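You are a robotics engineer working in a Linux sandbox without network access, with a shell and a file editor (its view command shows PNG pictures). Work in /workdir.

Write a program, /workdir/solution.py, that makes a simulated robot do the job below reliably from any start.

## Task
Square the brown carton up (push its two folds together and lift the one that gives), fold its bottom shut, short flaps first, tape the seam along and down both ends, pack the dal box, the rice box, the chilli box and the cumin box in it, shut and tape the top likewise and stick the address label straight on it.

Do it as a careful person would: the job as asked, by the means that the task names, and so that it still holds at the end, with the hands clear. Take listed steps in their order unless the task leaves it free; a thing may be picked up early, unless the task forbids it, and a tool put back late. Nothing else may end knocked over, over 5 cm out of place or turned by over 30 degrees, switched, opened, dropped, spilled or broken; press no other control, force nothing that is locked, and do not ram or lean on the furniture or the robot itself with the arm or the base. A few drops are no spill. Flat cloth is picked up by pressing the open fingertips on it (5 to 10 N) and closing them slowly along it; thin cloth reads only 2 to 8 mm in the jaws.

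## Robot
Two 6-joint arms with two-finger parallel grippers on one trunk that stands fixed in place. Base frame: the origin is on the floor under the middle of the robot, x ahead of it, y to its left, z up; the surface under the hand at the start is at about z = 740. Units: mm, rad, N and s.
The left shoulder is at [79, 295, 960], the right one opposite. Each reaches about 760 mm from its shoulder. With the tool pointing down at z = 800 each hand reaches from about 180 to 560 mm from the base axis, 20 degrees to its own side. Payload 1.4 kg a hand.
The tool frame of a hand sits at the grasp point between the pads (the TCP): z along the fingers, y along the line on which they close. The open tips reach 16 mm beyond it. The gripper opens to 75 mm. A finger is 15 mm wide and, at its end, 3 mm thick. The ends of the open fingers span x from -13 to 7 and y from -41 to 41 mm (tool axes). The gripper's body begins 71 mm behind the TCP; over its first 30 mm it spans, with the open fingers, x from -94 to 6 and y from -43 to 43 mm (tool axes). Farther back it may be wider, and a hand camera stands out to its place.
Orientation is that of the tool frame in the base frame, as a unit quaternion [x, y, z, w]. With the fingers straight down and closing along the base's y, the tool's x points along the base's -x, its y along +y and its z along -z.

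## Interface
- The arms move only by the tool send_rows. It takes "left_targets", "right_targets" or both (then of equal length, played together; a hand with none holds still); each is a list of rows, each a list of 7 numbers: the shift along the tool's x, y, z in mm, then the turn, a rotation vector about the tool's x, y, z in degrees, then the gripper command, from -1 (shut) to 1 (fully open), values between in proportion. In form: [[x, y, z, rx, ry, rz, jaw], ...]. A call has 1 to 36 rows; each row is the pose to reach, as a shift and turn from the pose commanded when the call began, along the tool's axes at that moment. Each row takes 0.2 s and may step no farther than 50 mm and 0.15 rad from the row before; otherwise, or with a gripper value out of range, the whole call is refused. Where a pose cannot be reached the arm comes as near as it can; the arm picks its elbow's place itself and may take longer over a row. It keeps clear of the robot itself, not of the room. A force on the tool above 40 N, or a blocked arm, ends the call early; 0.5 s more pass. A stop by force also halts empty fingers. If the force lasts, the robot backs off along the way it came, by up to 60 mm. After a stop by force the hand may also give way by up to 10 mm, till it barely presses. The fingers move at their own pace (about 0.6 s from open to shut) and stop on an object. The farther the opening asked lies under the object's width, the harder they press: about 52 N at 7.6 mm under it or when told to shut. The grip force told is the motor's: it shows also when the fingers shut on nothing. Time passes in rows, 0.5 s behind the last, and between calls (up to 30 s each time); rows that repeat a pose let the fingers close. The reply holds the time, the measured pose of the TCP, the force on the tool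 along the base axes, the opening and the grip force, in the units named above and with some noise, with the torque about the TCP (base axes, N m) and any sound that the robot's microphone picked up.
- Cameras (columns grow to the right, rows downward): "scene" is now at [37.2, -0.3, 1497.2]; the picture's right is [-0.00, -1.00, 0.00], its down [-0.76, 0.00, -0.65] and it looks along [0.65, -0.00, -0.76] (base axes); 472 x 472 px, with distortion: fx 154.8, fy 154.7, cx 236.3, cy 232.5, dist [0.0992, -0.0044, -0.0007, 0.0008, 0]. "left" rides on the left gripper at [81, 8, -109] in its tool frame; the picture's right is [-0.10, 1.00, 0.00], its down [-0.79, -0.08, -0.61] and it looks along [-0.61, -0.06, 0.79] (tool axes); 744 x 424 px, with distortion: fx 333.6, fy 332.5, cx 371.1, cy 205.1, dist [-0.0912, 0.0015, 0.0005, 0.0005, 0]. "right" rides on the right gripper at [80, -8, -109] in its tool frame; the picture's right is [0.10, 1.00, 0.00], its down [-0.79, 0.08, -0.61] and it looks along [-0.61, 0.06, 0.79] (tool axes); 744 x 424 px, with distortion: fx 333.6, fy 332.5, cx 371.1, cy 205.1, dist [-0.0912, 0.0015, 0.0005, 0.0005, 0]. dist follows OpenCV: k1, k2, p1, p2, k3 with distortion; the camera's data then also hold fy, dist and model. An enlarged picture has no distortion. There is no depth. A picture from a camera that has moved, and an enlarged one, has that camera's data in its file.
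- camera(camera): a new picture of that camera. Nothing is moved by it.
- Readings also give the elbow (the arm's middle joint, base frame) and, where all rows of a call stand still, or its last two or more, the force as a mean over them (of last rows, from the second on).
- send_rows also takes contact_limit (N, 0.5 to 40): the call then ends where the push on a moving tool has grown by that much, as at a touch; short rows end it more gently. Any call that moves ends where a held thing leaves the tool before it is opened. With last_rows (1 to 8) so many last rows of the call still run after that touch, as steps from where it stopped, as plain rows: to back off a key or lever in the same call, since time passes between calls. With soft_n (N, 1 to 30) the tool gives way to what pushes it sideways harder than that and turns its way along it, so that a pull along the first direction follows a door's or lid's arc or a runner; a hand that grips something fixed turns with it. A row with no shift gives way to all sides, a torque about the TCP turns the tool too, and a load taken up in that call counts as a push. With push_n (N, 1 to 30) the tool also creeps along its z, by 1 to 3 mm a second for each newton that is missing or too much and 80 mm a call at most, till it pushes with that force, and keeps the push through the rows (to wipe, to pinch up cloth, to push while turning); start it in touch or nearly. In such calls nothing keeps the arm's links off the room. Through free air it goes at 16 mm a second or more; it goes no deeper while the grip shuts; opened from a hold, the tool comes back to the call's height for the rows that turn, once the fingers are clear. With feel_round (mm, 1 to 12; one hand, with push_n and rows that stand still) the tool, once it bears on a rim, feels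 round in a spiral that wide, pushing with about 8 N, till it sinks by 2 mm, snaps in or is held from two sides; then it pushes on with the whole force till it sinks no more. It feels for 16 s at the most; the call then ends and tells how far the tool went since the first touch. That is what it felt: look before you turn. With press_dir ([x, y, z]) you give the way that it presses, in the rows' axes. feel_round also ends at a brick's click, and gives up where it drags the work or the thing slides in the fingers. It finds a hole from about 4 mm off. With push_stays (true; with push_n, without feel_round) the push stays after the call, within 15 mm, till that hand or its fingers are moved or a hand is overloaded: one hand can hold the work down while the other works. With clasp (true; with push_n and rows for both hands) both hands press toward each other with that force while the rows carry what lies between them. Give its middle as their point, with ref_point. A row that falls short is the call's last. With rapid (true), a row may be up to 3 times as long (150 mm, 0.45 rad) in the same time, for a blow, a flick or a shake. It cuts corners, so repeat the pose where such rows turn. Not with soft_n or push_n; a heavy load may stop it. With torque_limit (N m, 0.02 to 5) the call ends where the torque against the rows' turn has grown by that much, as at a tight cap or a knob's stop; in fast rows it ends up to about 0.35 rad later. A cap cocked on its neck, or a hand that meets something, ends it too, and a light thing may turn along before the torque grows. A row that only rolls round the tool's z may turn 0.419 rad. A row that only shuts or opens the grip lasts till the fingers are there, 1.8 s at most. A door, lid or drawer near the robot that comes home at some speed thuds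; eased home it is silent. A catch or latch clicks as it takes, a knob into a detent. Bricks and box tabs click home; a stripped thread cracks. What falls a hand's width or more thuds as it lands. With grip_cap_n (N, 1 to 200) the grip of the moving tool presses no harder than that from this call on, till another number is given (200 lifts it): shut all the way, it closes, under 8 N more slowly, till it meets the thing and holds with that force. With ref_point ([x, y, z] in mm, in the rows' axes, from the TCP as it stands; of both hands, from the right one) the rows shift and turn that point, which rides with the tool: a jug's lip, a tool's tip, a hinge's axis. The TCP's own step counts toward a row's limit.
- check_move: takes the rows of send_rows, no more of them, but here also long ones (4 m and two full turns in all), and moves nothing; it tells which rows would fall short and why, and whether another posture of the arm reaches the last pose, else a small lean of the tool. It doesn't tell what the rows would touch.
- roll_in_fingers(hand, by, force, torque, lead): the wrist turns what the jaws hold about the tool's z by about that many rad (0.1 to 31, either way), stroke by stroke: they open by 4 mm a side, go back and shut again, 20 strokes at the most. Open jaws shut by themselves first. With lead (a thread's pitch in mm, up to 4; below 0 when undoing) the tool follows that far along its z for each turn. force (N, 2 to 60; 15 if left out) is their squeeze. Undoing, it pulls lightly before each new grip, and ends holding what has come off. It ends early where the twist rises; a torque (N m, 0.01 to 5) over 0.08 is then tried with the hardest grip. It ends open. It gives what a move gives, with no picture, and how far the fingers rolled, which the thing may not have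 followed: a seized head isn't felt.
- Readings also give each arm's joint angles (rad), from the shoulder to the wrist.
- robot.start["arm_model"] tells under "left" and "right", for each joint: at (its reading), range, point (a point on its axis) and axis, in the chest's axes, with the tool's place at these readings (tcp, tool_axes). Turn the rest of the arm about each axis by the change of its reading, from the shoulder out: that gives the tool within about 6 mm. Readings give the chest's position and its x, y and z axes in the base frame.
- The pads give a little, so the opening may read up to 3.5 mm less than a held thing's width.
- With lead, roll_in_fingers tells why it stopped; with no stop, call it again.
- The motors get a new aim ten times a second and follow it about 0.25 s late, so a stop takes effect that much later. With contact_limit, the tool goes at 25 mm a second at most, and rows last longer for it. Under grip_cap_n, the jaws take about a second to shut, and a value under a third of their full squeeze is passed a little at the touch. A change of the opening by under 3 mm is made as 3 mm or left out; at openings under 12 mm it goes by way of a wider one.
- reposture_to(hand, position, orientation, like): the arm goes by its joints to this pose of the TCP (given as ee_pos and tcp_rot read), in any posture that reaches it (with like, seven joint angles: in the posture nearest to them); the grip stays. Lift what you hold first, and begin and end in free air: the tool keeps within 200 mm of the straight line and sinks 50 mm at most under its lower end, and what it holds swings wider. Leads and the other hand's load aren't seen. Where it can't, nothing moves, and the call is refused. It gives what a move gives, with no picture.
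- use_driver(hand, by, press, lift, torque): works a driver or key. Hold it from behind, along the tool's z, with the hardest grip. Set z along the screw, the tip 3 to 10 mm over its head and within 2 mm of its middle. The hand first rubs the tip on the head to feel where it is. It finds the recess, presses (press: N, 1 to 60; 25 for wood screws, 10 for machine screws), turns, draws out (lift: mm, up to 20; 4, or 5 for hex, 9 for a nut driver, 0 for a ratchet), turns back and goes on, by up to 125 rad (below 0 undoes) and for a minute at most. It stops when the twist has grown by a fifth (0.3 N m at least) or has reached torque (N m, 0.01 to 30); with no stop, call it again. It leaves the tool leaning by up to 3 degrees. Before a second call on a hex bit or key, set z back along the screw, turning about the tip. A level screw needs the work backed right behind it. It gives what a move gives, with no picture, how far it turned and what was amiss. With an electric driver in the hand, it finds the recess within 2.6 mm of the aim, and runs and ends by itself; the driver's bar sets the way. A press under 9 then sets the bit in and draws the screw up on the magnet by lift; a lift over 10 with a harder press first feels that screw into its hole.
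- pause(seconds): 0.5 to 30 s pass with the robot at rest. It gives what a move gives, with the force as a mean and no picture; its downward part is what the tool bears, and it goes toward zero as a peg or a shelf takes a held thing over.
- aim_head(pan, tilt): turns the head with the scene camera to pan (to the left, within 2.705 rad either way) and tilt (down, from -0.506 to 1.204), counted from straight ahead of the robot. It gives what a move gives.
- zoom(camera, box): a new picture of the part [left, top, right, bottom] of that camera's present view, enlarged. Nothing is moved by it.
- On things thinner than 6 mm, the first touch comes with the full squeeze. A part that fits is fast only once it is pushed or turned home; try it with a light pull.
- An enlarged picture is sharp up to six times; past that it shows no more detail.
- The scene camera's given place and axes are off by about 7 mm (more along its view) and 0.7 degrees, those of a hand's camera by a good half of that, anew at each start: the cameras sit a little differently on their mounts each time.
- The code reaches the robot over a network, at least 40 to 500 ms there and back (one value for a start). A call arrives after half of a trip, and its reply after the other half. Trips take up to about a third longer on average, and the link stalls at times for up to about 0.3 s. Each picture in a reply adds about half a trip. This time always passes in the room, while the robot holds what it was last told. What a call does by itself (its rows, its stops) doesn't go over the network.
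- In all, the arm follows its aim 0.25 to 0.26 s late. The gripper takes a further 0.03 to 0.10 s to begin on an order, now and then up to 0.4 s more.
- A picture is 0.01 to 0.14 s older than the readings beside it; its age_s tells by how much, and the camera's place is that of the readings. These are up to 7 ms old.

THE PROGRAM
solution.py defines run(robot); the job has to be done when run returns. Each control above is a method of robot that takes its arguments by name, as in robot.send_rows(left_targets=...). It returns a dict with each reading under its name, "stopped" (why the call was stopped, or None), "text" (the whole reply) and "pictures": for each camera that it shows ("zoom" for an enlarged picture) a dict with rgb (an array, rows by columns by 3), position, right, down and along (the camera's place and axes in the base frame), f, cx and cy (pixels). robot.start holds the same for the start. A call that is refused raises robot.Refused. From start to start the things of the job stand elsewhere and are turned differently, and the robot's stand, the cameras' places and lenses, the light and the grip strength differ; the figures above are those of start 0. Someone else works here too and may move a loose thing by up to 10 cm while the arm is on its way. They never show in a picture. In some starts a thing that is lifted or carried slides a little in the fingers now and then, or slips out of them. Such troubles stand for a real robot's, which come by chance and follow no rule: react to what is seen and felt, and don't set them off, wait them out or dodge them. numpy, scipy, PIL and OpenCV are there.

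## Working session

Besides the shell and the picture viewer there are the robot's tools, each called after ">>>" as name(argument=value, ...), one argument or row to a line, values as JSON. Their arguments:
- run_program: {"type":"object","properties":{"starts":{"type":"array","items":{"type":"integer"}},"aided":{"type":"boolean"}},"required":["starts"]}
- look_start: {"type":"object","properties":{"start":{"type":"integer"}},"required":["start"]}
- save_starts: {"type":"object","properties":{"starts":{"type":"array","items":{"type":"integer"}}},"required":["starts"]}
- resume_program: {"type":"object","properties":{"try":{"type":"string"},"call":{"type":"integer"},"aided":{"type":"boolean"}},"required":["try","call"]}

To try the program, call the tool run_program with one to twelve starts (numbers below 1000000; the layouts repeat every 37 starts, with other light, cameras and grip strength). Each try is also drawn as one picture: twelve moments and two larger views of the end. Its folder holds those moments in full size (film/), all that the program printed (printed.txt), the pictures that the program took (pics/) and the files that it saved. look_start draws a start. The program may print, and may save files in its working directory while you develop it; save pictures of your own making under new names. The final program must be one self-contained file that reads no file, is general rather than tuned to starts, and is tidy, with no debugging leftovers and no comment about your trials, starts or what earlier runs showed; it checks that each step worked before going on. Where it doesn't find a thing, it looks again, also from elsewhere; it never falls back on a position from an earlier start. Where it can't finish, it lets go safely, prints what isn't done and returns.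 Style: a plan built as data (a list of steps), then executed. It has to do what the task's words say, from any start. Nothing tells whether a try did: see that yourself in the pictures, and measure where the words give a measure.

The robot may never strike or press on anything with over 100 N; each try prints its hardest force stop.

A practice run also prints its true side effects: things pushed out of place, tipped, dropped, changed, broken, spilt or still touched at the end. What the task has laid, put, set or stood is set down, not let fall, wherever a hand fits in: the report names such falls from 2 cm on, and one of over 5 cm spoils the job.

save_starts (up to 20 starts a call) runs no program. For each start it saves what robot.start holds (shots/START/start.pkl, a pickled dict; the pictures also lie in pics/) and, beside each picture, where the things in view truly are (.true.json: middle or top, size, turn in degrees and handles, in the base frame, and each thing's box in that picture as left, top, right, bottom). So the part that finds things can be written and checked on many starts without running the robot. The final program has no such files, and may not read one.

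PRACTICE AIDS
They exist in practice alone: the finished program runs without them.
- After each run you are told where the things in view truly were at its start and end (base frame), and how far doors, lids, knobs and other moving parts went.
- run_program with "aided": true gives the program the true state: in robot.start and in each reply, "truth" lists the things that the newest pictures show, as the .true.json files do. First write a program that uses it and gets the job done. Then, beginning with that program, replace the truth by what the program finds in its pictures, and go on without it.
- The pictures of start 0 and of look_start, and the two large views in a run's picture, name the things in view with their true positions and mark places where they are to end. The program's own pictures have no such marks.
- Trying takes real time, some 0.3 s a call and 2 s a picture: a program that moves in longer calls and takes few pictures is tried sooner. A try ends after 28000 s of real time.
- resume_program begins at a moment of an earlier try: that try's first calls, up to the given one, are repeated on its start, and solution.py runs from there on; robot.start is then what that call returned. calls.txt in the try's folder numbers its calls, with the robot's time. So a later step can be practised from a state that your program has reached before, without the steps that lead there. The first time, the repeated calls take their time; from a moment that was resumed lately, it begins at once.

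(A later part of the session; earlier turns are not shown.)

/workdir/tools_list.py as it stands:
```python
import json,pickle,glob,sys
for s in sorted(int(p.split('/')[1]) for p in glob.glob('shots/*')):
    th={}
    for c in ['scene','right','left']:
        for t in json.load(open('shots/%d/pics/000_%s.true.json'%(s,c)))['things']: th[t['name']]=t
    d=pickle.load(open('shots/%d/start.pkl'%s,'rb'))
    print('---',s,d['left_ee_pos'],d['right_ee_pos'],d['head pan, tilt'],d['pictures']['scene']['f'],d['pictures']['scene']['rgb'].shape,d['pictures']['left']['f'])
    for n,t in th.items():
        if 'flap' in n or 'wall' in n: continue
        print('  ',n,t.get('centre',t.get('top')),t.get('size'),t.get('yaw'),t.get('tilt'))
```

```bash
cd /workdir; python3 tools_list.py | sed -n '/--- 20/,$p' | grep -v ' box '; mkdir -p dev; cat > dev/lib0.py <<'E'
import numpy as np, cv2, json, pickle, time
from scipy.spatial.transform import Rotation as Rot
def Rq(q): return Rot.from_quat(q).as_matrix()
def frame(z,y):
    z=np.array(z,float); z/=np.linalg.norm(z); y=np.array(y,float); y-=z*(y@z); y/=np.linalg.norm(y)
    return np.column_stack([np.cross(y,z),y,z])
DOWN=frame([0,0,-1],[0,1,0])
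class Arms:
    def __init__(s,robot):
        s.r=robot; s.last=robot.start
        s.cmd={h:(np.array(robot.start[h+'_ee_pos']),Rq(robot.start[h+'_tcp_rot'])) for h in ('left','right')}
        s.jaw={h:1.0 for h in ('left','right')}
    def go(s,tg,step=40,rstep=0.13,hold=0,**kw):
        n=1
        for h,(p,R,*j) in tg.items():
            p0,R0=s.cmd[h]
            n=max(n,int(np.ceil(np.linalg.norm(np.array(p)-p0)/step)),int(np.ceil(Rot.from_matrix(R0.T@R).magnitude()/rstep)))
        a={}
        for h,(p,R,*j) in tg.items():
            p0,R0=s.cmd[h]; p=np.array(p,float)
            if j: s.jaw[h]=j[0]
            rv=Rot.from_matrix(R0.T@R).as_rotvec(degrees=True); d=R0.T@(p-p0)
            a[h+'_targets']=[list(d*min(i,n)/n)+list(rv*min(i,n)/n)+[s.jaw[h]] for i in range(1,n+1+hold)]
            s.cmd[h]=(p,R)
        s.last=s.r.send_rows(**a,**kw)
        return s.last
E
cat dev/lib0.py > solution.py; cat >> solution.py <<'E'
def run(robot):
    print([k for k in dir(robot) if not k.startswith('_')])
    A=Arms(robot)
    r=A.go({'left':([200,480,1050],DOWN),'right':([200,-480,1050],DOWN)})
    print(r['text']); print(r.keys(), r['pictures'].keys())
    r=robot.aim_head(pan=0,tilt=0.85); print(r['text']); print(r['pictures'].keys())
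    r=robot.camera(camera='scene'); print(r['text'])
    for box in ([140,130,380,370],[185,150,285,250],[210,220,320,330],[280,210,390,320],[260,180,330,250]):
        r=robot.zoom(camera='scene',box=box); print(r['text']); 
        print({k:(v if k!='rgb' else v.shape) for k,v in r['pictures']['zoom'].items()})
    print(json.dumps(r.get('truth')))
E
```

```text
--- 20 [334.3, 212.1, 980.4] [271.8, -12.3, 1002.7] [0.108, 1.058] 201.5 (472, 472, 3) 333.6
   brown carton inside [385.0, 90.0, 828.0] [228.0, 158.0] -122.0 None
   address label [647.0, -373.0, 815.0] [76.0, 114.0, 0.0] -84.0 0
--- 21 [248.2, 480.0, 1020.2] [314.7, -110.4, 979.3] [0.072, 0.979] 203.6 (472, 472, 3) 333.6
   brown carton [379.0, -53.0, 742.0] [240.0, 101.0, 4.0] -73.0 0
   brown carton inside [336.0, -66.0, 828.0] [228.0, 158.0] -73.0 None
   address label [688.0, -366.0, 815.0] [76.0, 114.0, 0.0] -92.0 0
--- 22 [340.8, 197.8, 979.5] [261.0, -78.2, 979.6] [0.112, 1.056] 202.6 (472, 472, 3) 333.6
   brown carton [361.0, 1.0, 742.0] [240.0, 101.0, 4.0] -60.0 0
   brown carton inside [322.0, -21.0, 828.0] [228.0, 158.0] -60.0 None
   address label [628.0, -364.0, 815.0] [76.0, 114.0, 0.0] -110.0 0
--- 23 [269.2, 450.9, 1028.4] [339.9, -201.0, 980.5] [-0.162, 1.035] 207.4 (472, 472, 3) 333.6
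   brown carton [343.0, -65.0, 742.0] [240.0, 101.0, 4.0] -84.0 0
   brown carton inside [299.0, -70.0, 828.0] [228.0, 158.0] -84.0 None
   address label [642.0, -473.0, 815.0] [76.0, 114.0, 0.0] -90.0 0
   red tape gun [439.0, -510.0, 769.0] [307.0, 125.0, 58.0] -6.0 0
--- 24 [284.2, 355.0, 980.3] [271.7, -16.3, 980.1] [0.213, 0.93] 216.0 (472, 472, 3) 333.6
   brown carton inside [417.0, 160.0, 828.0] [228.0, 158.0] -80.0 None
   address label [637.0, -240.0, 815.0] [76.0, 114.0, 0.0] -106.0 0
   red tape gun [393.0, -345.0, 769.0] [307.0, 125.0, 58.0] 4.0 0
--- 25 [241.1, 480.5, 1018.5] [269.4, -52.4, 979.6] [0.075, 0.941] 213.7 (472, 472, 3) 333.6
   brown carton [438.0, -41.0, 742.0] [240.0, 101.0, 4.0] -81.0 0
   brown carton inside [394.0, -48.0, 828.0] [228.0, 158.0] -81.0 None
   address label [759.0, -388.0, 815.0] [76.0, 114.0, 0.0] -89.0 0
--- 26 [314.4, 328.8, 979.5] [271.9, 22.9, 978.1] [0.246, 1.105] 155.3 (472, 472, 3) 333.6
   brown carton [352.0, 103.0, 742.0] [240.0, 101.0, 4.0] -82.0 0
   brown carton inside [308.0, 96.0, 828.0] [228.0, 158.0] -82.0 None
   address label [601.0, -256.0, 815.0] [76.0, 114.0, 0.0] -82.0 0
   red tape gun [375.0, -252.0, 769.0] [307.0, 125.0, 58.0] 8.0 0
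--- 27 [303.3, 252.9, 1010.8] [270.1, -32.4, 980.3] [0.091, 1.03] 219.2 (472, 472, 3) 333.6
   brown carton inside [319.0, 38.0, 828.0] [228.0, 158.0] -87.0 None
   address label [634.0, -313.0, 815.0] [76.0, 114.0, 0.0] -101.0 0
   red tape gun [392.0, -369.0, 769.0] [307.0, 125.0, 58.0] 17.0 0
--- 28 [338.0, 205.0, 979.6] [309.6, -124.7, 979.3] [0.079, 0.977] 214.4 (472, 472, 3) 333.6
   brown carton [398.0, -32.0, 742.0] [240.0, 101.0, 4.0] -69.0 0
   brown carton inside [356.0, -49.0, 828.0] [228.0, 158.0] -69.0 None
   address label [757.0, -367.0, 815.0] [76.0, 114.0, 0.0] -93.0 0
--- 29 [267.7, 457.1, 977.9] [307.2, -127.0, 978.9] [0.024, 0.97] 164.8 (472, 472, 3) 333.6
   brown carton [347.0, -82.0, 742.0] [240.0, 101.0, 4.0] -78.0 0
   brown carton inside [303.0, -91.0, 828.0] [228.0, 158.0] -78.0 None
   address label [674.0, -425.0, 815.0] [76.0, 114.0, 0.0] -106.0 0
--- 30 [315.6, 349.2, 977.4] [265.9, -292.3, 1012.1] [-0.609, 0.969] 163.5 (472, 472, 3) 333.6
   brown carton [239.0, -204.0, 742.0] [240.0, 101.0, 4.0] -132.0 0
   brown carton inside [206.0, -174.0, 828.0] [228.0, 158.0] -132.0 None
   address label [141.0, -662.0, 815.0] [76.0, 114.0, 0.0] -158.0 0
   leaflet [475.0, -512.0, 873.0] [420.0, 193.0, 265.0] -136.0 0
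--- 31 [301.7, 141.8, 1011.2] [312.0, -120.2, 980.1] [0.129, 1.014] 213.5 (472, 472, 3) 333.6
   brown carton inside [405.0, -38.0, 828.0] [228.0, 158.0] -95.0 None
   address label [637.0, -345.0, 815.0] [76.0, 114.0, 0.0] -90.0 0
   red tape gun [441.0, -461.0, 769.0] [307.0, 125.0, 58.0] 10.0 0
--- 32 [293.9, 156.8, 1004.0] [310.1, -122.4, 979.4] [0.096, 0.988] 188.1 (472, 472, 3) 333.6
   brown carton inside [437.0, -14.0, 828.0] [228.0, 158.0] -87.0 None
   address label [767.0, -411.0, 815.0] [76.0, 114.0, 0.0] -70.0 0
   red tape gun [536.0, -418.0, 769.0] [307.0, 125.0, 58.0] 1.0 0
--- 33 [318.1, 233.5, 1030.8] [271.2, -34.9, 979.7] [0.037, 1.004] 190.4 (472, 472, 3) 333.6
   brown carton inside [342.0, 68.0, 828.0] [228.0, 158.0] -88.0 None
   address label [587.0, -345.0, 815.0] [76.0, 114.0, 0.0] -90.0 0
--- 34 [312.6, 361.5, 977.1] [262.4, -342.2, 979.4] [-0.609, 1.023] 209.8 (472, 472, 3) 333.6
   brown carton [246.0, -219.0, 742.0] [240.0, 101.0, 4.0] -139.0 0
   brown carton inside [217.0, -185.0, 828.0] [228.0, 158.0] -139.0 None
   address label [233.0, -652.0, 815.0] [76.0, 114.0, 0.0] -125.0 0
   leaflet [497.0, -480.0, 873.0] [420.0, 193.0, 265.0] -131.0 0
--- 35 [294.7, 311.6, 980.4] [271.8, 6.5, 979.7] [0.208, 0.871] 159.7 (472, 472, 3) 333.6
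   brown carton [374.0, 56.0, 742.0] [240.0, 101.0, 4.0] -90.0 0
   brown carton inside [330.0, 56.0, 828.0] [228.0, 158.0] -90.0 None
   address label [587.0, -245.0, 815.0] [76.0, 114.0, 0.0] -90.0 0
   red tape gun [391.0, -361.0, 769.0] [307.0, 125.0, 58.0] 10.0 0
--- 36 [306.3, 130.3, 979.6] [311.0, -121.8, 979.7] [0.059, 0.979] 181.6 (472, 472, 3) 333.6
   brown carton inside [416.0, -67.0, 828.0] [228.0, 158.0] -84.0 None
   address label [710.0, -424.0, 815.0] [76.0, 114.0, 0.0] -95.0 0
```

>>> run_program(
  starts=[0],
  aided=true,
)

```text
start 0: the program ran to its end; ended at 4 s after 8 calls; force stops 0; side effects: none; picture: runs/004_start0/film.png
truly, at the start (base frame, mm): dal box middle [422.0, 170.0, 773.0], turned 120.0 degrees; brown carton inside top [420.0, -44.0, 828.0], turned -83.0 degrees; rice box middle [521.0, 297.0, 773.0], turned 52.0 degrees; chilli box middle [383.0, 316.0, 770.0], turned 91.0 degrees; cumin box middle [666.0, 181.0, 770.0], turned -6.0 degrees; address label middle [777.0, -377.0, 815.0], turned -111.0 degrees; brown carton front bottom flap middle [371.0, -51.0, 742.0], turned to 0.0 degrees (shut 90.0, open 0.0); brown carton left bottom flap middle [371.0, -15.0, 749.0], turned to 0.0 degrees (shut 90.0, open 0.0); brown carton back bottom flap middle [393.0, -219.0, 752.0], turned to 0.0 degrees (shut 90.0, open 0.0); brown carton left wall middle [460.0, -4.0, 749.0], turned to 2.0 degrees (shut 90.0, open 0.0); brown carton back wall middle [486.0, -207.0, 752.0], turned to 178.0 degrees (shut 90.0, open 0.0); brown carton front top flap middle [557.0, -27.0, 742.0], turned to 0.0 degrees (shut 90.0, open 0.0); brown carton left top flap middle [549.0, 7.0, 749.0], turned to 0.0 degrees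 (shut 90.0, open 0.0); brown carton back top flap middle [579.0, -196.0, 752.0], turned to 0.0 degrees (shut 90.0, open 0.0)
truly, at the end (base frame, mm): dal box middle [422.0, 170.0, 773.0], turned 120.0 degrees; brown carton inside top [420.0, -44.0, 828.0], turned -83.0 degrees; rice box middle [521.0, 297.0, 773.0], turned 52.0 degrees; chilli box middle [383.0, 316.0, 770.0], turned 91.0 degrees; cumin box middle [666.0, 181.0, 770.0], turned -6.0 degrees; address label middle [777.0, -377.0, 815.0], turned -111.0 degrees; brown carton back bottom flap middle [393.0, -219.0, 752.0], turned to 0.0 degrees (shut 90.0, open 0.0); brown carton back wall middle [486.0, -207.0, 752.0], turned to 178.0 degrees (shut 90.0, open 0.0); red tape gun middle [538.0, -503.0, 769.0], turned 5.0 degrees
truly, parts that move: brown carton front bottom flap turns from 90 (shut) to 0 (open) degrees: 0 at the start, 0 to 0 on the way, 0 at the end; brown carton left bottom flap turns from 90 (shut) to 0 (open) degrees: 0 at the start, 0 to 0 on the way, 0 at the end; brown carton back bottom flap turns from 90 (shut) to 0 (open) degrees: 0 at the start, 0 to 0 on the way, 0 at the end; brown carton left wall turns from 90 (shut) to 0 (open) degrees: 2 at the start, 2 to 2 on the way, 2 at the end; brown carton back wall turns from 90 (shut) to 0 (open) degrees: 178 at the start, 178 to 178 on the way, 178 at the end; brown carton front top flap turns from 90 (shut) to 0 (open) degrees: 0 at the start, 0 to 0 on the way, 0 at the end; brown carton left top flap turns from 90 (shut) to 0 (open) degrees: 0 at the start, 0 to 0 on the way, 0 at the end; brown carton back top flap turns from 90 (shut) to 0 (open) degrees: 0 at the start, 0 to 0 on the way, 0 at the end
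94e-01]), 'along': array([ 6.594e-01,  4.000e-04, -7.518e-01]), 'f': 739.0, 'cx': 242.1, 'cy': 385.9, 'age_s': 0.016, 'rgb': (472, 472, 3)}
4.39 times; it has an f, cx and cy of its own
{'position': array([  37.6,    0. , 1497.7]), 'right': array([ 6.e-04, -1.e+00,  0.e+00]), 'down': array([-7.518e-01, -5.000e-04, -6.594e-01]), 'along': array([ 6.594e-01,  4.000e-04, -7.518e-01]), 'f': 679.2, 'cx': 115.0, 'cy': 56.8, 'age_s': 0.04, 'rgb': (472, 472, 3)}
4.42 times; it has an f, cx and cy of its own
{'position': array([  37.6,    0. , 1497.7]), 'right': array([ 6.e-04, -1.e+00,  0.e+00]), 'down': array([-7.518e-01, -5.000e-04, -6.594e-01]), 'along': array([ 6.594e-01,  4.000e-04, -7.518e-01]), 'f': 684.2, 'cx': -170.3, 'cy': 98.2, 'age_s': 0.03, 'rgb': (472, 472, 3)}
6.82 times; it has an f, cx and cy of its own
{'position': array([  37.6,    0. , 1497.7]), 'right': array([ 6.e-04, -1.e+00,  0.e+00]), 'down': array([-7.518e-01, -5.000e-04, -6.594e-01]), 'along': array([ 6.594e-01,  4.000e-04, -7.518e-01]), 'f': 1055.0, 'cx': -151.9, 'cy': 352.9, 'age_s': 0.021, 'rgb': (472, 472, 3)}
[{"name": "dal box", "centre": [422.0, 170.0, 773.0], "size": [100.0, 50.0, 66.0], "yaw": 120.0, "tilt": 0, "foot_top_z": [740.0, 806.0]}, {"name": "brown carton inside", "top": [420.0, -44.0, 828.0], "size": [228.0, 158.0], "yaw": -83.0}, {"name": "rice box", "centre": [521.0, 297.0, 773.0], "size": [100.0, 50.0, 66.0], "yaw": 52.0, "tilt": 0, "foot_top_z": [740.0, 806.0]}, {"name": "chilli box", "centre": [383.0, 316.0, 770.0], "size": [85.0, 45.0, 60.0], "yaw": 91.0, "tilt": 0, "foot_top_z": [740.0, 800.0]}, {"name": "cumin box", "centre": [666.0, 181.0, 770.0], "size": [85.0, 45.0, 60.0], "yaw": -6.0, "tilt": 0, "foot_top_z": [740.0, 800.0]}, {"name": "address label", "centre": [777.0, -377.0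, 815.0], "size": [76.0, 114.0, 0.0], "yaw": -111.0, "tilt": 0, "foot_top_z": [814.0, 816.0]}, {"name": "brown carton back bottom flap", "centre": [393.0, -219.0, 752.0], "handles": [[363.0, -262.0, 752.0]], "moves": "turns", "axis": [0.13, -0.99, 0.0], "pivot": [435.0, -214.0, 752.0], "now": 0.0, "shut_open": [90.0, 0.0]}, {"name": "brown carton back wall", "centre": [486.0, -207.0, 752.0], "moves": "turns", "axis": [-0.99, -0.13, 0.0], "pivot": [501.0, -326.0, 750.0], "now": 178.0, "shut_open": [90.0, 0.0]}, {"name": "red tape gun", "centre": [538.0, -503.0, 769.0], "size": [307.0, 125.0, 58.0], "yaw": 5.0, "tilt": 0, "foot_top_z": [740.0, 798.0], "handles": [[446.0, -528.0, 769.0]]}]
```

```bash
cd /workdir; ls -R runs/004_start0; head -c 3500 runs/004_start0/printed.txt; cat runs/004_start0/calls.txt
```

```text
runs/004_start0:
calls.txt
film
film.png
pics
printed.txt
solution.py

runs/004_start0/film:
00_0s.png
01_0s.png
02_0s.png
03_3s.png
04_3s.png
05_3s.png
06_3s.png
07_3s.png
08_3s.png
09_4s.png
10_4s.png
11_4s.png

runs/004_start0/pics:
000_left.json
000_left.png
000_right.json
000_right.png
000_scene.json
000_scene.png
003_scene.json
003_scene.png
004_zoom.json
004_zoom.png
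005_zoom.json
005_zoom.png
006_zoom.json
006_zoom.png
007_zoom.json
007_zoom.png
008_zoom.json
008_zoom.png
['Refused', 'start']
time: 2.2
left_ee_pos: [226.7, 428.5, 1031.9]
left_tcp_rot: [-0.001, 1.0, 0.003, -0.002]
left_contact_force: [0.8, -0.6, -1.7]
left_wrist_torque: [0.01, 0.01, 0.0]
left_finger_gap: 74.9
left_grip_force: 0.1
left_joint angles: [-0.543, -0.079, 0.0, 1.695, 1.525, 1.578, -0.541]
left_elbow: [60.1, 300.0, 1223.0]
right_ee_pos: [226.6, -399.0, 1032.3]
right_tcp_rot: [0.001, 1.0, -0.003, 0.002]
right_contact_force: [-0.5, 0.6, -1.0]
right_wrist_torque: [-0.04, -0.01, 0.0]
right_finger_gap: 74.9
right_grip_force: 0.0
right_joint angles: [-0.438, -0.136, 0.0, 1.742, 1.531, 1.574, -0.436]
right_elbow: [46.1, -293.1, 1222.1]
right hand out of reach, approached as far as the arm can: row 8 (row 8: joint 4 at its end (1 is at the shoulder); short by 11.0 mm and 0.0 rad)
left joints allow a turn about the tool's z of: [0.0, -1.222]
right joints allow a turn about the tool's z of: [1.571, -0.349]
chest position: [0.1, -0.0, 960.0]
chest axes: [[1.0, 0.0, 0.0], [0.0, 1.0, 0.0], [0.0, 0.0, 1.0]]
head pan, tilt: [-0.003, 0.857]
dict_keys(['stopped', 'text', 'time', 'left_ee_pos', 'left_tcp_rot', 'left_contact_force', 'left_wrist_torque', 'left_finger_gap', 'left_grip_force', 'left_joint angles', 'left_elbow', 'right_ee_pos', 'right_tcp_rot', 'right_contact_force', 'right_wrist_torque', 'right_finger_gap', 'right_grip_force', 'right_joint angles', 'right_elbow', 'right hand out of reach, approached as far as the arm can', "left joints allow a turn about the tool's z of", "right joints allow a turn about the tool's z of", 'chest position', 'chest axes', 'head pan, tilt', 'truth', 'pictures']) dict_keys([])
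time: 3.2
left_ee_pos: [226.4, 428.2, 1032.2]
left_tcp_rot: [0.0, 1.0, 0.003, -0.003]
left_contact_force: [0.4, 0.3, -0.5]
left_wrist_torque: [0.05, -0.04, -0.01]
left_finger_gap: 74.9
left_grip_force: 0.0
left_joint angles: [-0.543, -0.079, 0.0, 1.693, 1.529, 1.578, -0.541]
left_elbow: [59.0, 300.0, 1222.8]
right_ee_pos: [226.6, -399.2, 1032.3]
right_tcp_rot: [0.001, 1.0, -0.003, 0.002]
right_contact_force: [-0.5, -0.4, -0.3]
right_wrist_torque: [0.01, -0.01, -0.01]
right_finger_gap: 74.9
right_grip_force: 0.0
right_joint angles: [-0.438, -0.136, 0.0, 1.742, 1.529, 1.574, -0.436]
right_elbow: [46.1, -293.1, 1222.1]
chest position: [0.1, -0.0, 960.0]
chest axes: [[1.0, 0.0, 0.0], [0.0, 1.0, 0.0], [0.0, 0.0, 1.0]]
head pan, tilt: [0.0, 0.85]
dict_keys([])
taken
2.08 times; it has an f, cx and cy of its own
{'position': array([  37.6,    0. , 1497.7]), 'right': array([ 6.e-04, -1.e+00,  0.e+00]), 'down': array([-7.518e-01, -5.000e-04, -6.594e-01]), 'along': array([ 6.594e-01,  4.000e-04, -7.518e-01]), 'f': 321.6, 'cx': 193.6, 'cy': 204.1, 'age_s': 0.036, 'rgb': (472, 472, 3)}
4.77 times; it has an f, cx and cy of its own
{'position': array([  37.6,    0. , 1497.7]), 'right': array([ 6.e-04, -1.e+00,  0.e+00]), 'down': array([-7.518e-01, -5.000e-04, -6.594e-01]), 'along': array([ 6.594e-01,  4.000e-04, -7.518e-01]), 'f': 739.0, 'cx': 242.1, 'cy': 385.9, 'age_s': 0.016, 'rgb': (472, 472, 3)}
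4.39 times; it has an f, cx and cy of its own
{'position': array([  37.6,    0. , 1497.7]), 'right': array([ 6.e-04, -1.e+00,  0.e+00]), 'down': array([-7.518e-01, -5.000e-04, -6.594e-01]), 'along': array([ 6.594e-01,  4.000e-04, -7.518e-01]), 'f': 679.2, 'cx': 115.0, 'cy': 56.8, 'age_s': 0.04, 'rgb': (472, 472, 3)}
4.42 times; it has an f, cx and cy of its own
{'position': array([  37.6,    0. , 1497.7]), 'right': array([ 6.e-04, -1.e+00,  0.e+00])1 2.2 s send_rows
2 3.2 s aim_head
3 3.4 s camera
4 3.5 s zoom
5 3.6 s zoom
6 3.6 s zoom
7 3.7 s zoom
8 3.8 s zoom
```

View /workdir/runs/004_start0/film.png

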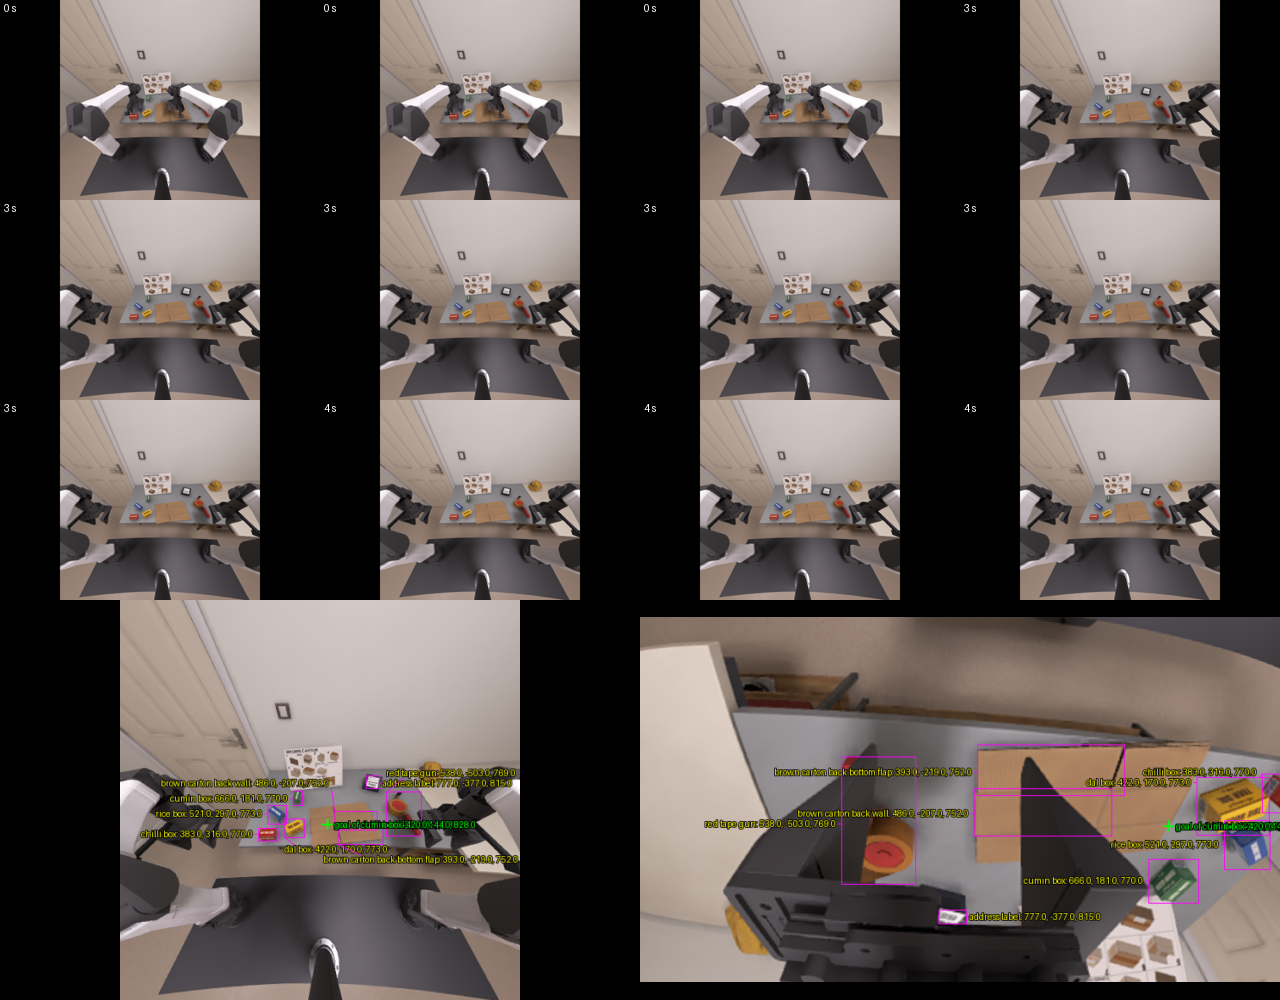

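```bash
cd /workdir; cat > dev/mont.py <<'E'
import sys,cv2,numpy as np
# mont.py out cols scale files...
out=sys.argv[1]; cols=int(sys.argv[2]); sc=float(sys.argv[3]); fs=sys.argv[4:]
ims=[cv2.resize(cv2.imread(f),None,fx=sc,fy=sc,interpolation=cv2.INTER_CUBIC if sc>1 else cv2.INTER_AREA) for f in fs]
H=max(i.shape[0] for i in ims); W=max(i.shape[1] for i in ims)
rows=(len(ims)+cols-1)//cols
M=np.zeros((rows*H,cols*W,3),np.uint8)
for k,(i,f) in enumerate(zip(ims,fs)):
    i=i.copy(); cv2.putText(i,f.split('/')[-1][:-4],(3,14),0,0.45,(0,255,255),1)
    M[k//cols*H:k//cols*H+i.shape[0],k%cols*W:k%cols*W+i.shape[1]]=i
cv2.imwrite(out,M)
E
mkdir -p v; python3 dev/mont.py v/a.png 2 1.5 runs/004_start0/pics/00[5678]_zoom.png
```

```text
(no output)
```

View /workdir/v/a.png

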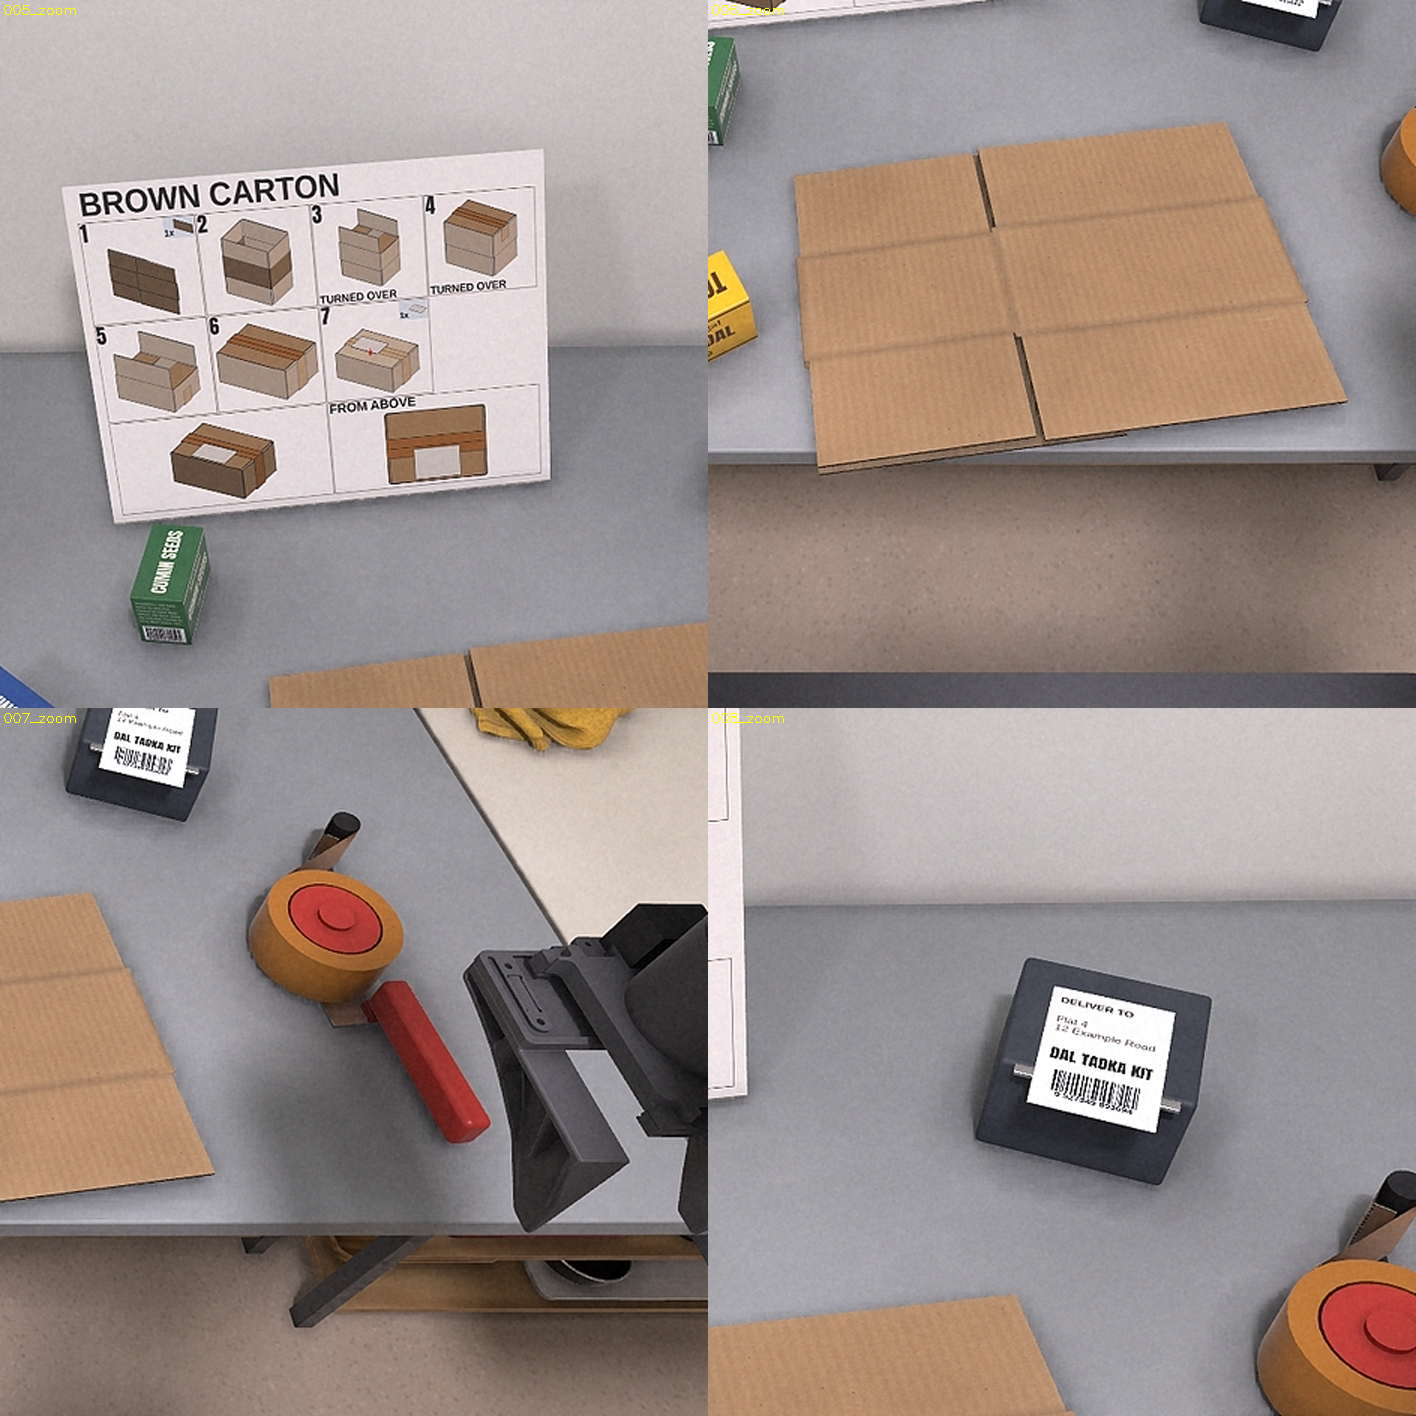

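```bash
cd /workdir; cat > dev/kin.py <<'E'
import numpy as np
from scipy.spatial.transform import Rotation as Rot
def Rq(q): return Rot.from_quat(q).as_matrix()
def rot(axis,a):
    axis=np.array(axis,float); return Rot.from_rotvec(axis/np.linalg.norm(axis)*a).as_matrix()
def unit(v):
    v=np.array(v,float); return v/np.linalg.norm(v)
def frame(z,y=None,x=None):
    z=unit(z)
    if y is None: y=np.cross(z,x)
    y=np.array(y,float); y=unit(y-z*(y@z))
    return np.column_stack([np.cross(y,z),y,z])
DOWN=frame([0,0,-1],[0,1,0])
SIDE={'left':1,'right':-1}
LO=np.array([-2.58309,-1.53589,0.03491,-1.53589,0.03491,-2.05949]); HI=np.array([3.01942,2.05949,3.05433,1.53589,3.10669,2.05949])
L1,L2,A2,L3,L4,OFF=264.0,252.25,0.2402,73.9,166.5,44.0
def fk(h,q,pts=False):
    s=SIDE[h]; B=np.array([60,300*s,960.])
    R1=rot([0,0,1],-s*q[0]); d=lambda a:R1@np.array([np.sin(a),0,np.cos(a)])
    S=B+R1@[20,0,0]; E=S+L1*d(q[1]); F=E+L2*d(q[1]+q[2]-A2); a=q[1]+q[2]+q[3]; W=F+L3*d(a)
    R=R1@rot([0,1,0],a)@rot([1,0,0],-s*(q[4]-np.pi/2)*S5)@rot([0,0,1],-s*q[5])
    p=W+R@[OFF,0,L4]
    return (p,R,S,E,F,W) if pts else (p,R)
S5=1
def ik(h,p,R):
    s=SIDE[h]; B=np.array([60,300*s,960.])
    W=np.array(p)-R@[OFF,0,L4]-B
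    hd=np.arctan2(W[1],W[0]); R1=rot([0,0,1],hd); M=R1.T@R; z=M[:,2]
    a=np.arctan2(z[0],z[2])
    if a<-0.8: a+=2*np.pi
    b=-np.arcsin(np.clip(z[1],-1,1))
    N=(rot([0,1,0],a)@rot([1,0,0],b)).T@M
    c=np.arctan2(N[1,0],N[0,0])
    r=np.hypot(W[0],W[1])-20-L3*np.sin(a); zz=W[2]-L3*np.cos(a); D=np.hypot(r,zz)
    ce=(D*D-L1*L1-L2*L2)/(2*L1*L2); e=np.arccos(np.clip(ce,-1,1))
    q2=np.arctan2(r,zz)-np.arctan2(L2*np.sin(e),L1+L2*np.cos(e)); q3=e+A2
    q=np.array([-s*hd,q2,q3,a-q2-q3,np.pi/2-s*b*S5,-s*c])
    m=min(np.min(q-LO),np.min(HI-q),(L1+L2-D)/100)
    return q,m
def q6(j): return np.array([j[0],j[1],j[3],j[4],j[5],j[6]])
E
cat > dev/t1.py <<'E'
import pickle,sys; sys.path.insert(0,'dev')
from kin import *
import kin
def poe(m,q):
    R=np.array(m['tool_axes']).T.copy(); p=np.array(m['tcp'],float)
    for i in reversed(range(7)):
        if i==2: continue
        Q=rot(m['axis'][i],q[i]-m['at'][i]); c=np.array(m['point'][i]); p=c+Q@(p-c); R=Q@R
    return p+[0,0,960],R
rng=np.random.default_rng(0)
for s in [0,1,5,30]:
    d=pickle.load(open('shots/%d/start.pkl'%s,'rb'))
    for h in SIDE:
        m=d['arm_model'][h]
        p,R=fk(h,q6(m['at'])); print(s,h,(p-d[h+'_ee_pos']).round(1),Rot.from_matrix(R.T@Rq(d[h+'_tcp_rot'])).as_rotvec(degrees=True).round(2))
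        for k in range(2):
            q=np.array(m['at'])+rng.uniform(-.5,.1,7); 
            p,R=fk(h,q6(q)); p2,R2=poe(m,q); qq,mm=ik(h,p,R)
            print('   ',(p-p2).round(1),Rot.from_matrix(R.T@R2).as_rotvec(degrees=True).round(2),(qq-q6(q)).round(3),round(mm,2))
E
python3 dev/t1.py
```

```text
0 left [ 0.2 -0.1 -0. ] [-0.    0.05  0.04]
    [ 0.1  0.  -0. ] [-0.    0.01 -0.  ] [-0. -0.  0. -0.  0.  0.] 0.21
    [0.1 0.  0. ] [ 0.    0.01 -0.  ] [-0. -0. -0.  0.  0. -0.] 0.7
0 right [ 0.2  0.3 -0.2] [-0.07  0.03  0.05]
    [ 0.1  0.1 -0.1] [-0.   -0.01 -0.  ] [ 0. -0.  0. -0.  0.  0.] 0.5
    [ 0.   0.  -0.1] [-0.   -0.01 -0.  ] [ 0. -0.  0. -0.  0.  0.] 0.45
1 left [ 0.1  0.  -0.1] [-0.03  0.03  0.01]
    [ 0.   0.  -0.1] [ 0. -0.  0.] [ 0. -0. -0.  0.  0.  0.] 0.61
    [ 0.   0.  -0.1] [ 0. -0.  0.] [ 0.  0.  0. -0.  0.  0.] 0.48
1 right [-0.  -0.1 -0. ] [ 0.04 -0.05  0.03]
    [ 0.1  0.  -0. ] [-0.01  0.    0.  ] [ 0. -0.  0. -0.  0.  0.] 0.55
    [ 0.   0.1 -0. ] [-0.01  0.    0.  ] [-0.  0. -0.  0.  0. -0.] 0.65
5 left [ 0.1 -0.2 -0.2] [-0.05 -0.03 -0.03]
    [ 0.1 -0.1 -0.1] [ 0.    0.   -0.01] [-0. -0.  0.  0. -0.  0.] 0.34
    [ 0.1 -0.1 -0.1] [ 0.01  0.   -0.01] [ 0. -0.  0. -0.  0. -0.] 0.02
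5 right [-0.2 -0.2 -0. ] [ 0.02 -0.03 -0.11]
    [ 0.   0.  -0.1] [-0.01  0.   -0.01] [ 0. -0.  0.  0.  0.  0.] 0.37
    [ 0.   0.  -0.1] [-0.01  0.   -0.01] [-0.  0. -0.  0.  0. -0.] 0.37
30 left [-0.  -0.1 -0.2] [ 0.07 -0.04 -0.04]
    [ 0.  -0.  -0.1] [ 0. -0. -0.] [ 0.  0.  0. -0.  0.  0.] 0.65
    [-0.  -0.1 -0.1] [ 0.   -0.   -0.01] [ 0. -0.  0. -0.  0.  0.] 0.15
30 right [-0.   0.2 -0. ] [ 0.03 -0.02 -0.04]
    [ 0.   0.  -0.1] [ 0.   -0.01 -0.01] [-0. -0.  0. -0.  0. -0.] 0.11
    [ 0.1  0.1 -0.1] [ 0.   -0.01 -0.01] [-0.  0. -0.  0.  0. -0.] 0.15
```

```bash
cd /workdir; cat > dev/t2.py <<'E'
import pickle,sys,json,cv2; sys.path.insert(0,'dev')
from kin import *
from scipy.optimize import least_squares
def proj(c,P,dr=np.zeros(3),dp=np.zeros(3)):
    Rc=np.array([c['right'],c['down'],c['along']]).T@Rot.from_rotvec(dr).as_matrix()
    X=(P-c['position']-dp)@Rc; x,y=X[:,0]/X[:,2],X[:,1]/X[:,2]; r2=x*x+y*y; k=c['dist']
    g=1+k[0]*r2+k[1]*r2*r2
    return np.column_stack([c['f']*(x*g+2*k[2]*x*y+k[3]*(r2+2*x*x))+c['cx'],c['fy']*(y*g+k[2]*(r2+2*y*y)+2*k[3]*x*y)+c['cy']])
for s in range(0,20):
    d=pickle.load(open('shots/%d/start.pkl'%s,'rb'))
    for cam in ['scene','left']:
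        c=d['pictures'][cam]; H,W=c['rgb'].shape[:2]
        T=[t for t in json.load(open('shots/%d/pics/000_%s.true.json'%(s,cam)))['things'] if 'box' in t and t['name'].endswith(' box')]
        def res(x):
            r=[]
            for t in T:
                P=np.array([[i,j,k] for i in(-.5,.5) for j in(-.5,.5) for k in(-.5,.5)])*t['size']@rot([0,0,1],np.radians(t['yaw'])).T+t['centre']
                u=proj(c,P,x[:3],x[3:]); r+=list(np.r_[u.min(0),u.max(0)]-t['box'])
            return np.r_[r,x[3:]/10]
        if len(T)<3: continue
        o=least_squares(res,np.zeros(6),loss='soft_l1')
        print(s,cam,len(T),np.degrees(o.x[:3]).round(1),o.x[3:].round(1),np.abs(res(np.zeros(6))).mean().round(1),np.abs(o.fun).mean().round(1))
E
python3 dev/t2.py
```

```text
0 scene 4 [-0.4 -1.   0.7] [-1.4 -1.6  3.4] 2.0 0.7
0 left 4 [2.3 0.4 0.2] [ 6.8 -0.3  0.7] 5.8 2.1
1 scene 3 [-1.1 -0.4 -1.1] [ 1.4  2.3 -0.1] 2.8 0.7
1 left 4 [-2.   1.8 -0.3] [-14.3   2.7  -5.2] 10.0 4.4
2 scene 4 [ 0.4 -0.1 -0.8] [-0.4 -0.3  0.7] 0.5 0.2
2 left 3 [0.5 1.6 2.7] [-7.8  1.7  2.2] 7.6 1.7
3 scene 4 [-0.3 -0.5 -0.1] [-1.8  2.   2.5] 1.3 0.5
3 left 4 [0.6 0.5 0. ] [-2.6  4.1  1.2] 5.7 0.7
4 scene 4 [-1.  -0.  -0.3] [ 0.8 -0.5  1.4] 1.5 0.2
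4 left 3 [ 1.9 -0.7 -2.1] [ -3.8 -15.7  -5.9] 10.5 4.3
5 scene 4 [-0.5  0.2 -0. ] [ 4.2 -1.4 -0.3] 0.9 0.4
5 left 4 [-0.2 -1.1  1.2] [-1.2  0.3 -1.4] 3.2 0.7
6 scene 4 [-0.4  1.3  0.2] [ 6.7 -0.1 -3.1] 2.9 0.3
6 left 4 [ 3.5 -3.6 -0.2] [17.1 -8.   3. ] 16.7 3.3
7 scene 3 [-0.4  0.4  0.8] [-4.3 -0.8  3.8] 0.9 0.3
7 left 4 [-1.4  0.4 -2. ] [-12.5  -0.7   6.2] 3.0 1.0
8 scene 4 [-1.   0.4  0.4] [-2.1  1.4  8.9] 2.1 1.4
8 left 3 [-5.3 -2.2 -0.1] [-25.6  12.3 -14.2] 5.3 1.2
9 scene 4 [-0.2  0.7 -0.1] [ 7.9  3.6 -6.6] 1.2 0.4
9 left 4 [-2.4  1.2 -1.2] [-5.  -5.6 -1.6] 10.6 4.4
10 scene 4 [-0.9  0.6  0.5] [-3.4  0.1  3.3] 2.6 0.3
10 left 4 [-0.   3.  -1.8] [ -5.7 -15.4   2. ] 8.0 3.1
11 scene 4 [-0.8  0.5  0.2] [-7.4 -2.9 21.5] 1.4 0.5
11 left 3 [ 2.4 -3.8 -2.1] [12.9  0.1  0.2] 12.0 3.8
12 scene 4 [-0.3 -1.  -0.6] [-4.4 -0.6  4.8] 3.0 1.0
12 left 4 [-0.5  2.5 -0.6] [-1.9 -2.   2.1] 6.8 0.4
13 scene 4 [-0.6  0.9 -1.1] [ 3.1  2.6 -4.9] 3.2 0.6
13 left 4 [ 0.8  3.3 -3.1] [ -3.3 -14.5  -7. ] 11.8 6.7
14 scene 4 [ 0.   0.1 -0.1] [ 2.5 -2.   0.9] 1.6 1.3
14 left 4 [-1.1 -1.3  2.3] [-0.1 -3.2 -4.8] 8.1 1.9
15 scene 4 [ 0.9 -0.3 -0.7] [-3.2 -0.6  2.6] 1.7 0.8
15 left 3 [ 0.6  0.5 -3.2] [1.9 1.8 9.9] 3.6 0.6
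16 scene 4 [-0.7 -0.2 -1.1] [0.7 1.3 0. ] 1.8 0.3
16 left 4 [ 0.   0.8 -5.3] [ 7.4 -1.9 -5.2] 5.9 0.4
17 scene 4 [ 0.8 -0.6  0.2] [1.  1.9 1. ] 2.3 0.3
17 left 3 [-4.5  2.2 -0.8] [-19.3   3.1 -26.9] 8.0 3.7
18 scene 4 [0.2 0.  0.2] [0.5 0.5 0.2] 0.4 0.3
18 left 3 [ 1.5 -0.4  1.3] [-1.9 -1.   2.2] 8.0 4.3
19 scene 3 [ 0.6 -0.3 -1.2] [ 0.7 -0.1 -0.5] 0.8 0.2
19 left 4 [-0.1  2.4  2.5] [-2.3 -1.4 -7.7] 9.8 4.6
```

```bash
cd /workdir; cat > dev/arms.py <<'E'
import cv2, json, pickle, time
def look_pose(eye,target,up=(0,0,1),h='right'):
    """tool pose that puts the hand camera at eye, looking at target (picture upside down)"""
    s=SIDE[h]
    Ct=np.array([[-0.10*s,1,0],[-0.79,-0.08*s,-0.61],[-0.61,-0.06*s,0.79]]).T
    u,_,vt=np.linalg.svd(Ct); Ct=u@vt
    a=unit(np.array(target,float)-eye); d=unit(np.array(up,float)-a*(np.array(up,float)@a))
    R=np.column_stack([np.cross(d,a),d,a])@Ct.T
    return np.array(eye,float)-R@[80.5,8*s,-109],R
class Arms:
    def __init__(s,robot):
        s.r=robot; s.last=robot.start; s.cmd={}
        for h in SIDE: s.sync(h)
        s.jaw={h:(1.0 if robot.start[h+'_grip_force']<2 and robot.start[h+'_finger_gap']>70 else -1.0) for h in SIDE}
    def pose(s,h): return np.array(s.last[h+'_ee_pos']),Rq(s.last[h+'_tcp_rot'])
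    def sync(s,h): s.cmd[h]=s.pose(h)
    def F(s,h): return np.array(s.last[h+'_contact_force'])
    def path(s,wps,step=40,rstep=0.13,hold=0,**kw):
        rows={h:[] for h in SIDE if any(h in w for w in wps)}
        cur={h:s.cmd[h] for h in rows}; jaw=dict(s.jaw)
        for w in wps:
            n=1
            for h in rows:
                if h in w:
                    p,R=w[h][:2]; p0,R0=cur[h]
                    n=max(n,int(np.ceil(np.linalg.norm(np.array(p)-p0)/step-1e-6)),int(np.ceil(Rot.from_matrix(R0.T@R).magnitude()/rstep-1e-6)))
            for h in rows:
                p0,R0=cur[h]; p,R,*j=w.get(h,cur[h]); p=np.array(p,float)
                if j: jaw[h]=j[0]
                rv=Rot.from_matrix(R0.T@R).as_rotvec()
                for i in range(1,n+1): rows[h].append((p0+(p-p0)*i/n,R0@Rot.from_rotvec(rv*i/n).as_matrix(),jaw[h]))
                cur[h]=(p,R)
        for h in rows:
            rows[h]+=[rows[h][-1]]*hold
            ms=[ik(h,r[0],r[1]) for r in rows[h]]; k=int(np.argmin([m[1] for m in ms]))
            if ms[k][1]<0: print('  !! unreachable',h,k,len(ms),rows[h][k][0].round(0),ms[k][0].round(2),round(ms[k][1],2))
        N=len(next(iter(rows.values())))
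        for k in range(0,N,36):
            a={}
            for h in rows:
                p0,R0=s.cmd[h]
                a[h+'_targets']=[[float(v) for v in (*(R0.T@(p-p0)),*Rot.from_matrix(R0.T@R).as_rotvec(degrees=True),j)] for p,R,j in rows[h][k:k+36]]
                e=rows[h][k:k+36][-1]; s.cmd[h]=e[:2]; s.jaw[h]=e[2]
            s.last=s.r.send_rows(**a,**kw)
            extra=[l for l in s.last['text'].split('\n') if not l.startswith(('time','left_','right_','chest','head pan','left joints','right joints'))]
            if extra or s.last['stopped']: print('  ##',s.last['stopped'],extra)
            if s.last['stopped'] or any('out of reach' in l for l in extra):
                for h in rows: s.sync(h)
                break
        return s.last
    def go(s,tg,**kw): return s.path([tg],**kw)
    def repo(s,h,p,R):
        q,m=ik(h,p,R)
        if m<0: print('  !! repo unreachable',h,np.round(p),q.round(2),m)
        s.last=s.r.reposture_to(hand=h,position=[float(v) for v in p],orientation=[float(v) for v in Rot.from_matrix(R).as_quat()],like=[float(v) for v in np.insert(q,2,0)])
        s.cmd[h]=(np.array(p,float),R)
    def rep(s,tag=''):
        o=[]
        for h in SIDE:
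            p,R=s.pose(h); pc,Rc=s.cmd[h]
            o.append('%s p%s e%s r%s F%s g%.1f/%.0f'%(h[0],p.round(0),(p-pc).round(1),Rot.from_matrix(R@Rc.T).as_rotvec(degrees=True).round(1),s.F(h).round(1),s.last[h+'_finger_gap'],s.last[h+'_grip_force']))
        print('%s t=%.0f'%(tag,s.last['time']),' | '.join(o))
    def pic(s,cam): return s.r.camera(camera=cam)['pictures'][cam]
    def zoom(s,cam,box): return s.r.zoom(camera=cam,box=[int(b) for b in box])['pictures']['zoom']
def camR(c): return np.array([c['right'],c['down'],c['along']]).T
def proj(c,P):
    X=(np.atleast_2d(P)-c['position'])@camR(c); x,y=X[:,0]/X[:,2],X[:,1]/X[:,2]; r2=x*x+y*y; k=c.get('dist',np.zeros(5))
    g=1+k[0]*r2+k[1]*r2*r2
    return np.column_stack([c['f']*(x*g+2*k[2]*x*y+k[3]*(r2+2*x*x))+c['cx'],c.get('fy',c['f'])*(y*g+k[2]*(r2+2*y*y)+2*k[3]*x*y)+c['cy']])
def zoom_at(A,c,P,half,cam='scene'):
    u=proj(c,P)[0]; H,W=c['rgb'].shape[:2]; w=half*c['f']/np.linalg.norm(np.array(P)-c['position']); hh=w*H/W
    return A.zoom(cam,[max(0,u[0]-w),max(0,u[1]-hh),min(W,u[0]+w),min(H,u[1]+hh)])
np.set_printoptions(suppress=True,linewidth=200)
E
cat > dev/mk.sh <<'E'
#!/bin/bash
cat /workdir/dev/kin.py /workdir/dev/arms.py "$@" > /workdir/solution.py
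E
chmod +x dev/mk.sh
cat > dev/e1.py <<'E'
def views(h,tg,dist):
    out=[]
    for az in range(-180,180,30):
        for el in (15,30,50,80):
            d=np.array([np.cos(np.radians(az))*np.cos(np.radians(el)),np.sin(np.radians(az))*np.cos(np.radians(el)),np.sin(np.radians(el))])
            eye=np.array(tg)+d*dist
            for up in ([0,0,1],[0,0,-1]):
                p,R=look_pose(eye,tg,up,h); q,m=ik(h,p,R)
                if m>0.02: out.append((az,el,up[2],p.round(0),round(m,2)))
    return out
if __name__=='__main__':
    for v in views('right',[640,-500,770],250): print(v)
    print()
    for v in views('right',[777,-377,800],280): print(v)
    print()
    for v in views('left',[800,100,870],330): print(v)
E
dev/mk.sh dev/e1.py; python3 solution.py
```

```text
(-180, 15, 1, array([ 529., -500.,  797.]), np.float64(1.22))
(-180, 30, 1, array([ 540., -500.,  825.]), np.float64(0.5))
(-150, 15, 1, array([ 544., -556.,  797.]), np.float64(0.36))
(120, 15, 1, array([ 584., -404.,  797.]), np.float64(0.72))
(120, 30, 1, array([ 590., -413.,  825.]), np.float64(0.2))
(150, 15, 1, array([ 544., -444.,  797.]), np.float64(1.33))
(150, 30, 1, array([ 553., -450.,  825.]), np.float64(0.59))

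(-180, 15, 1, array([ 637., -377.,  835.]), np.float64(0.54))
(150, 15, 1, array([ 656., -307.,  835.]), np.float64(0.3))

(-180, 15, 1, array([612., 100., 918.]), np.float64(0.23))
(150, 15, 1, array([637., 194., 918.]), np.float64(0.2))
```

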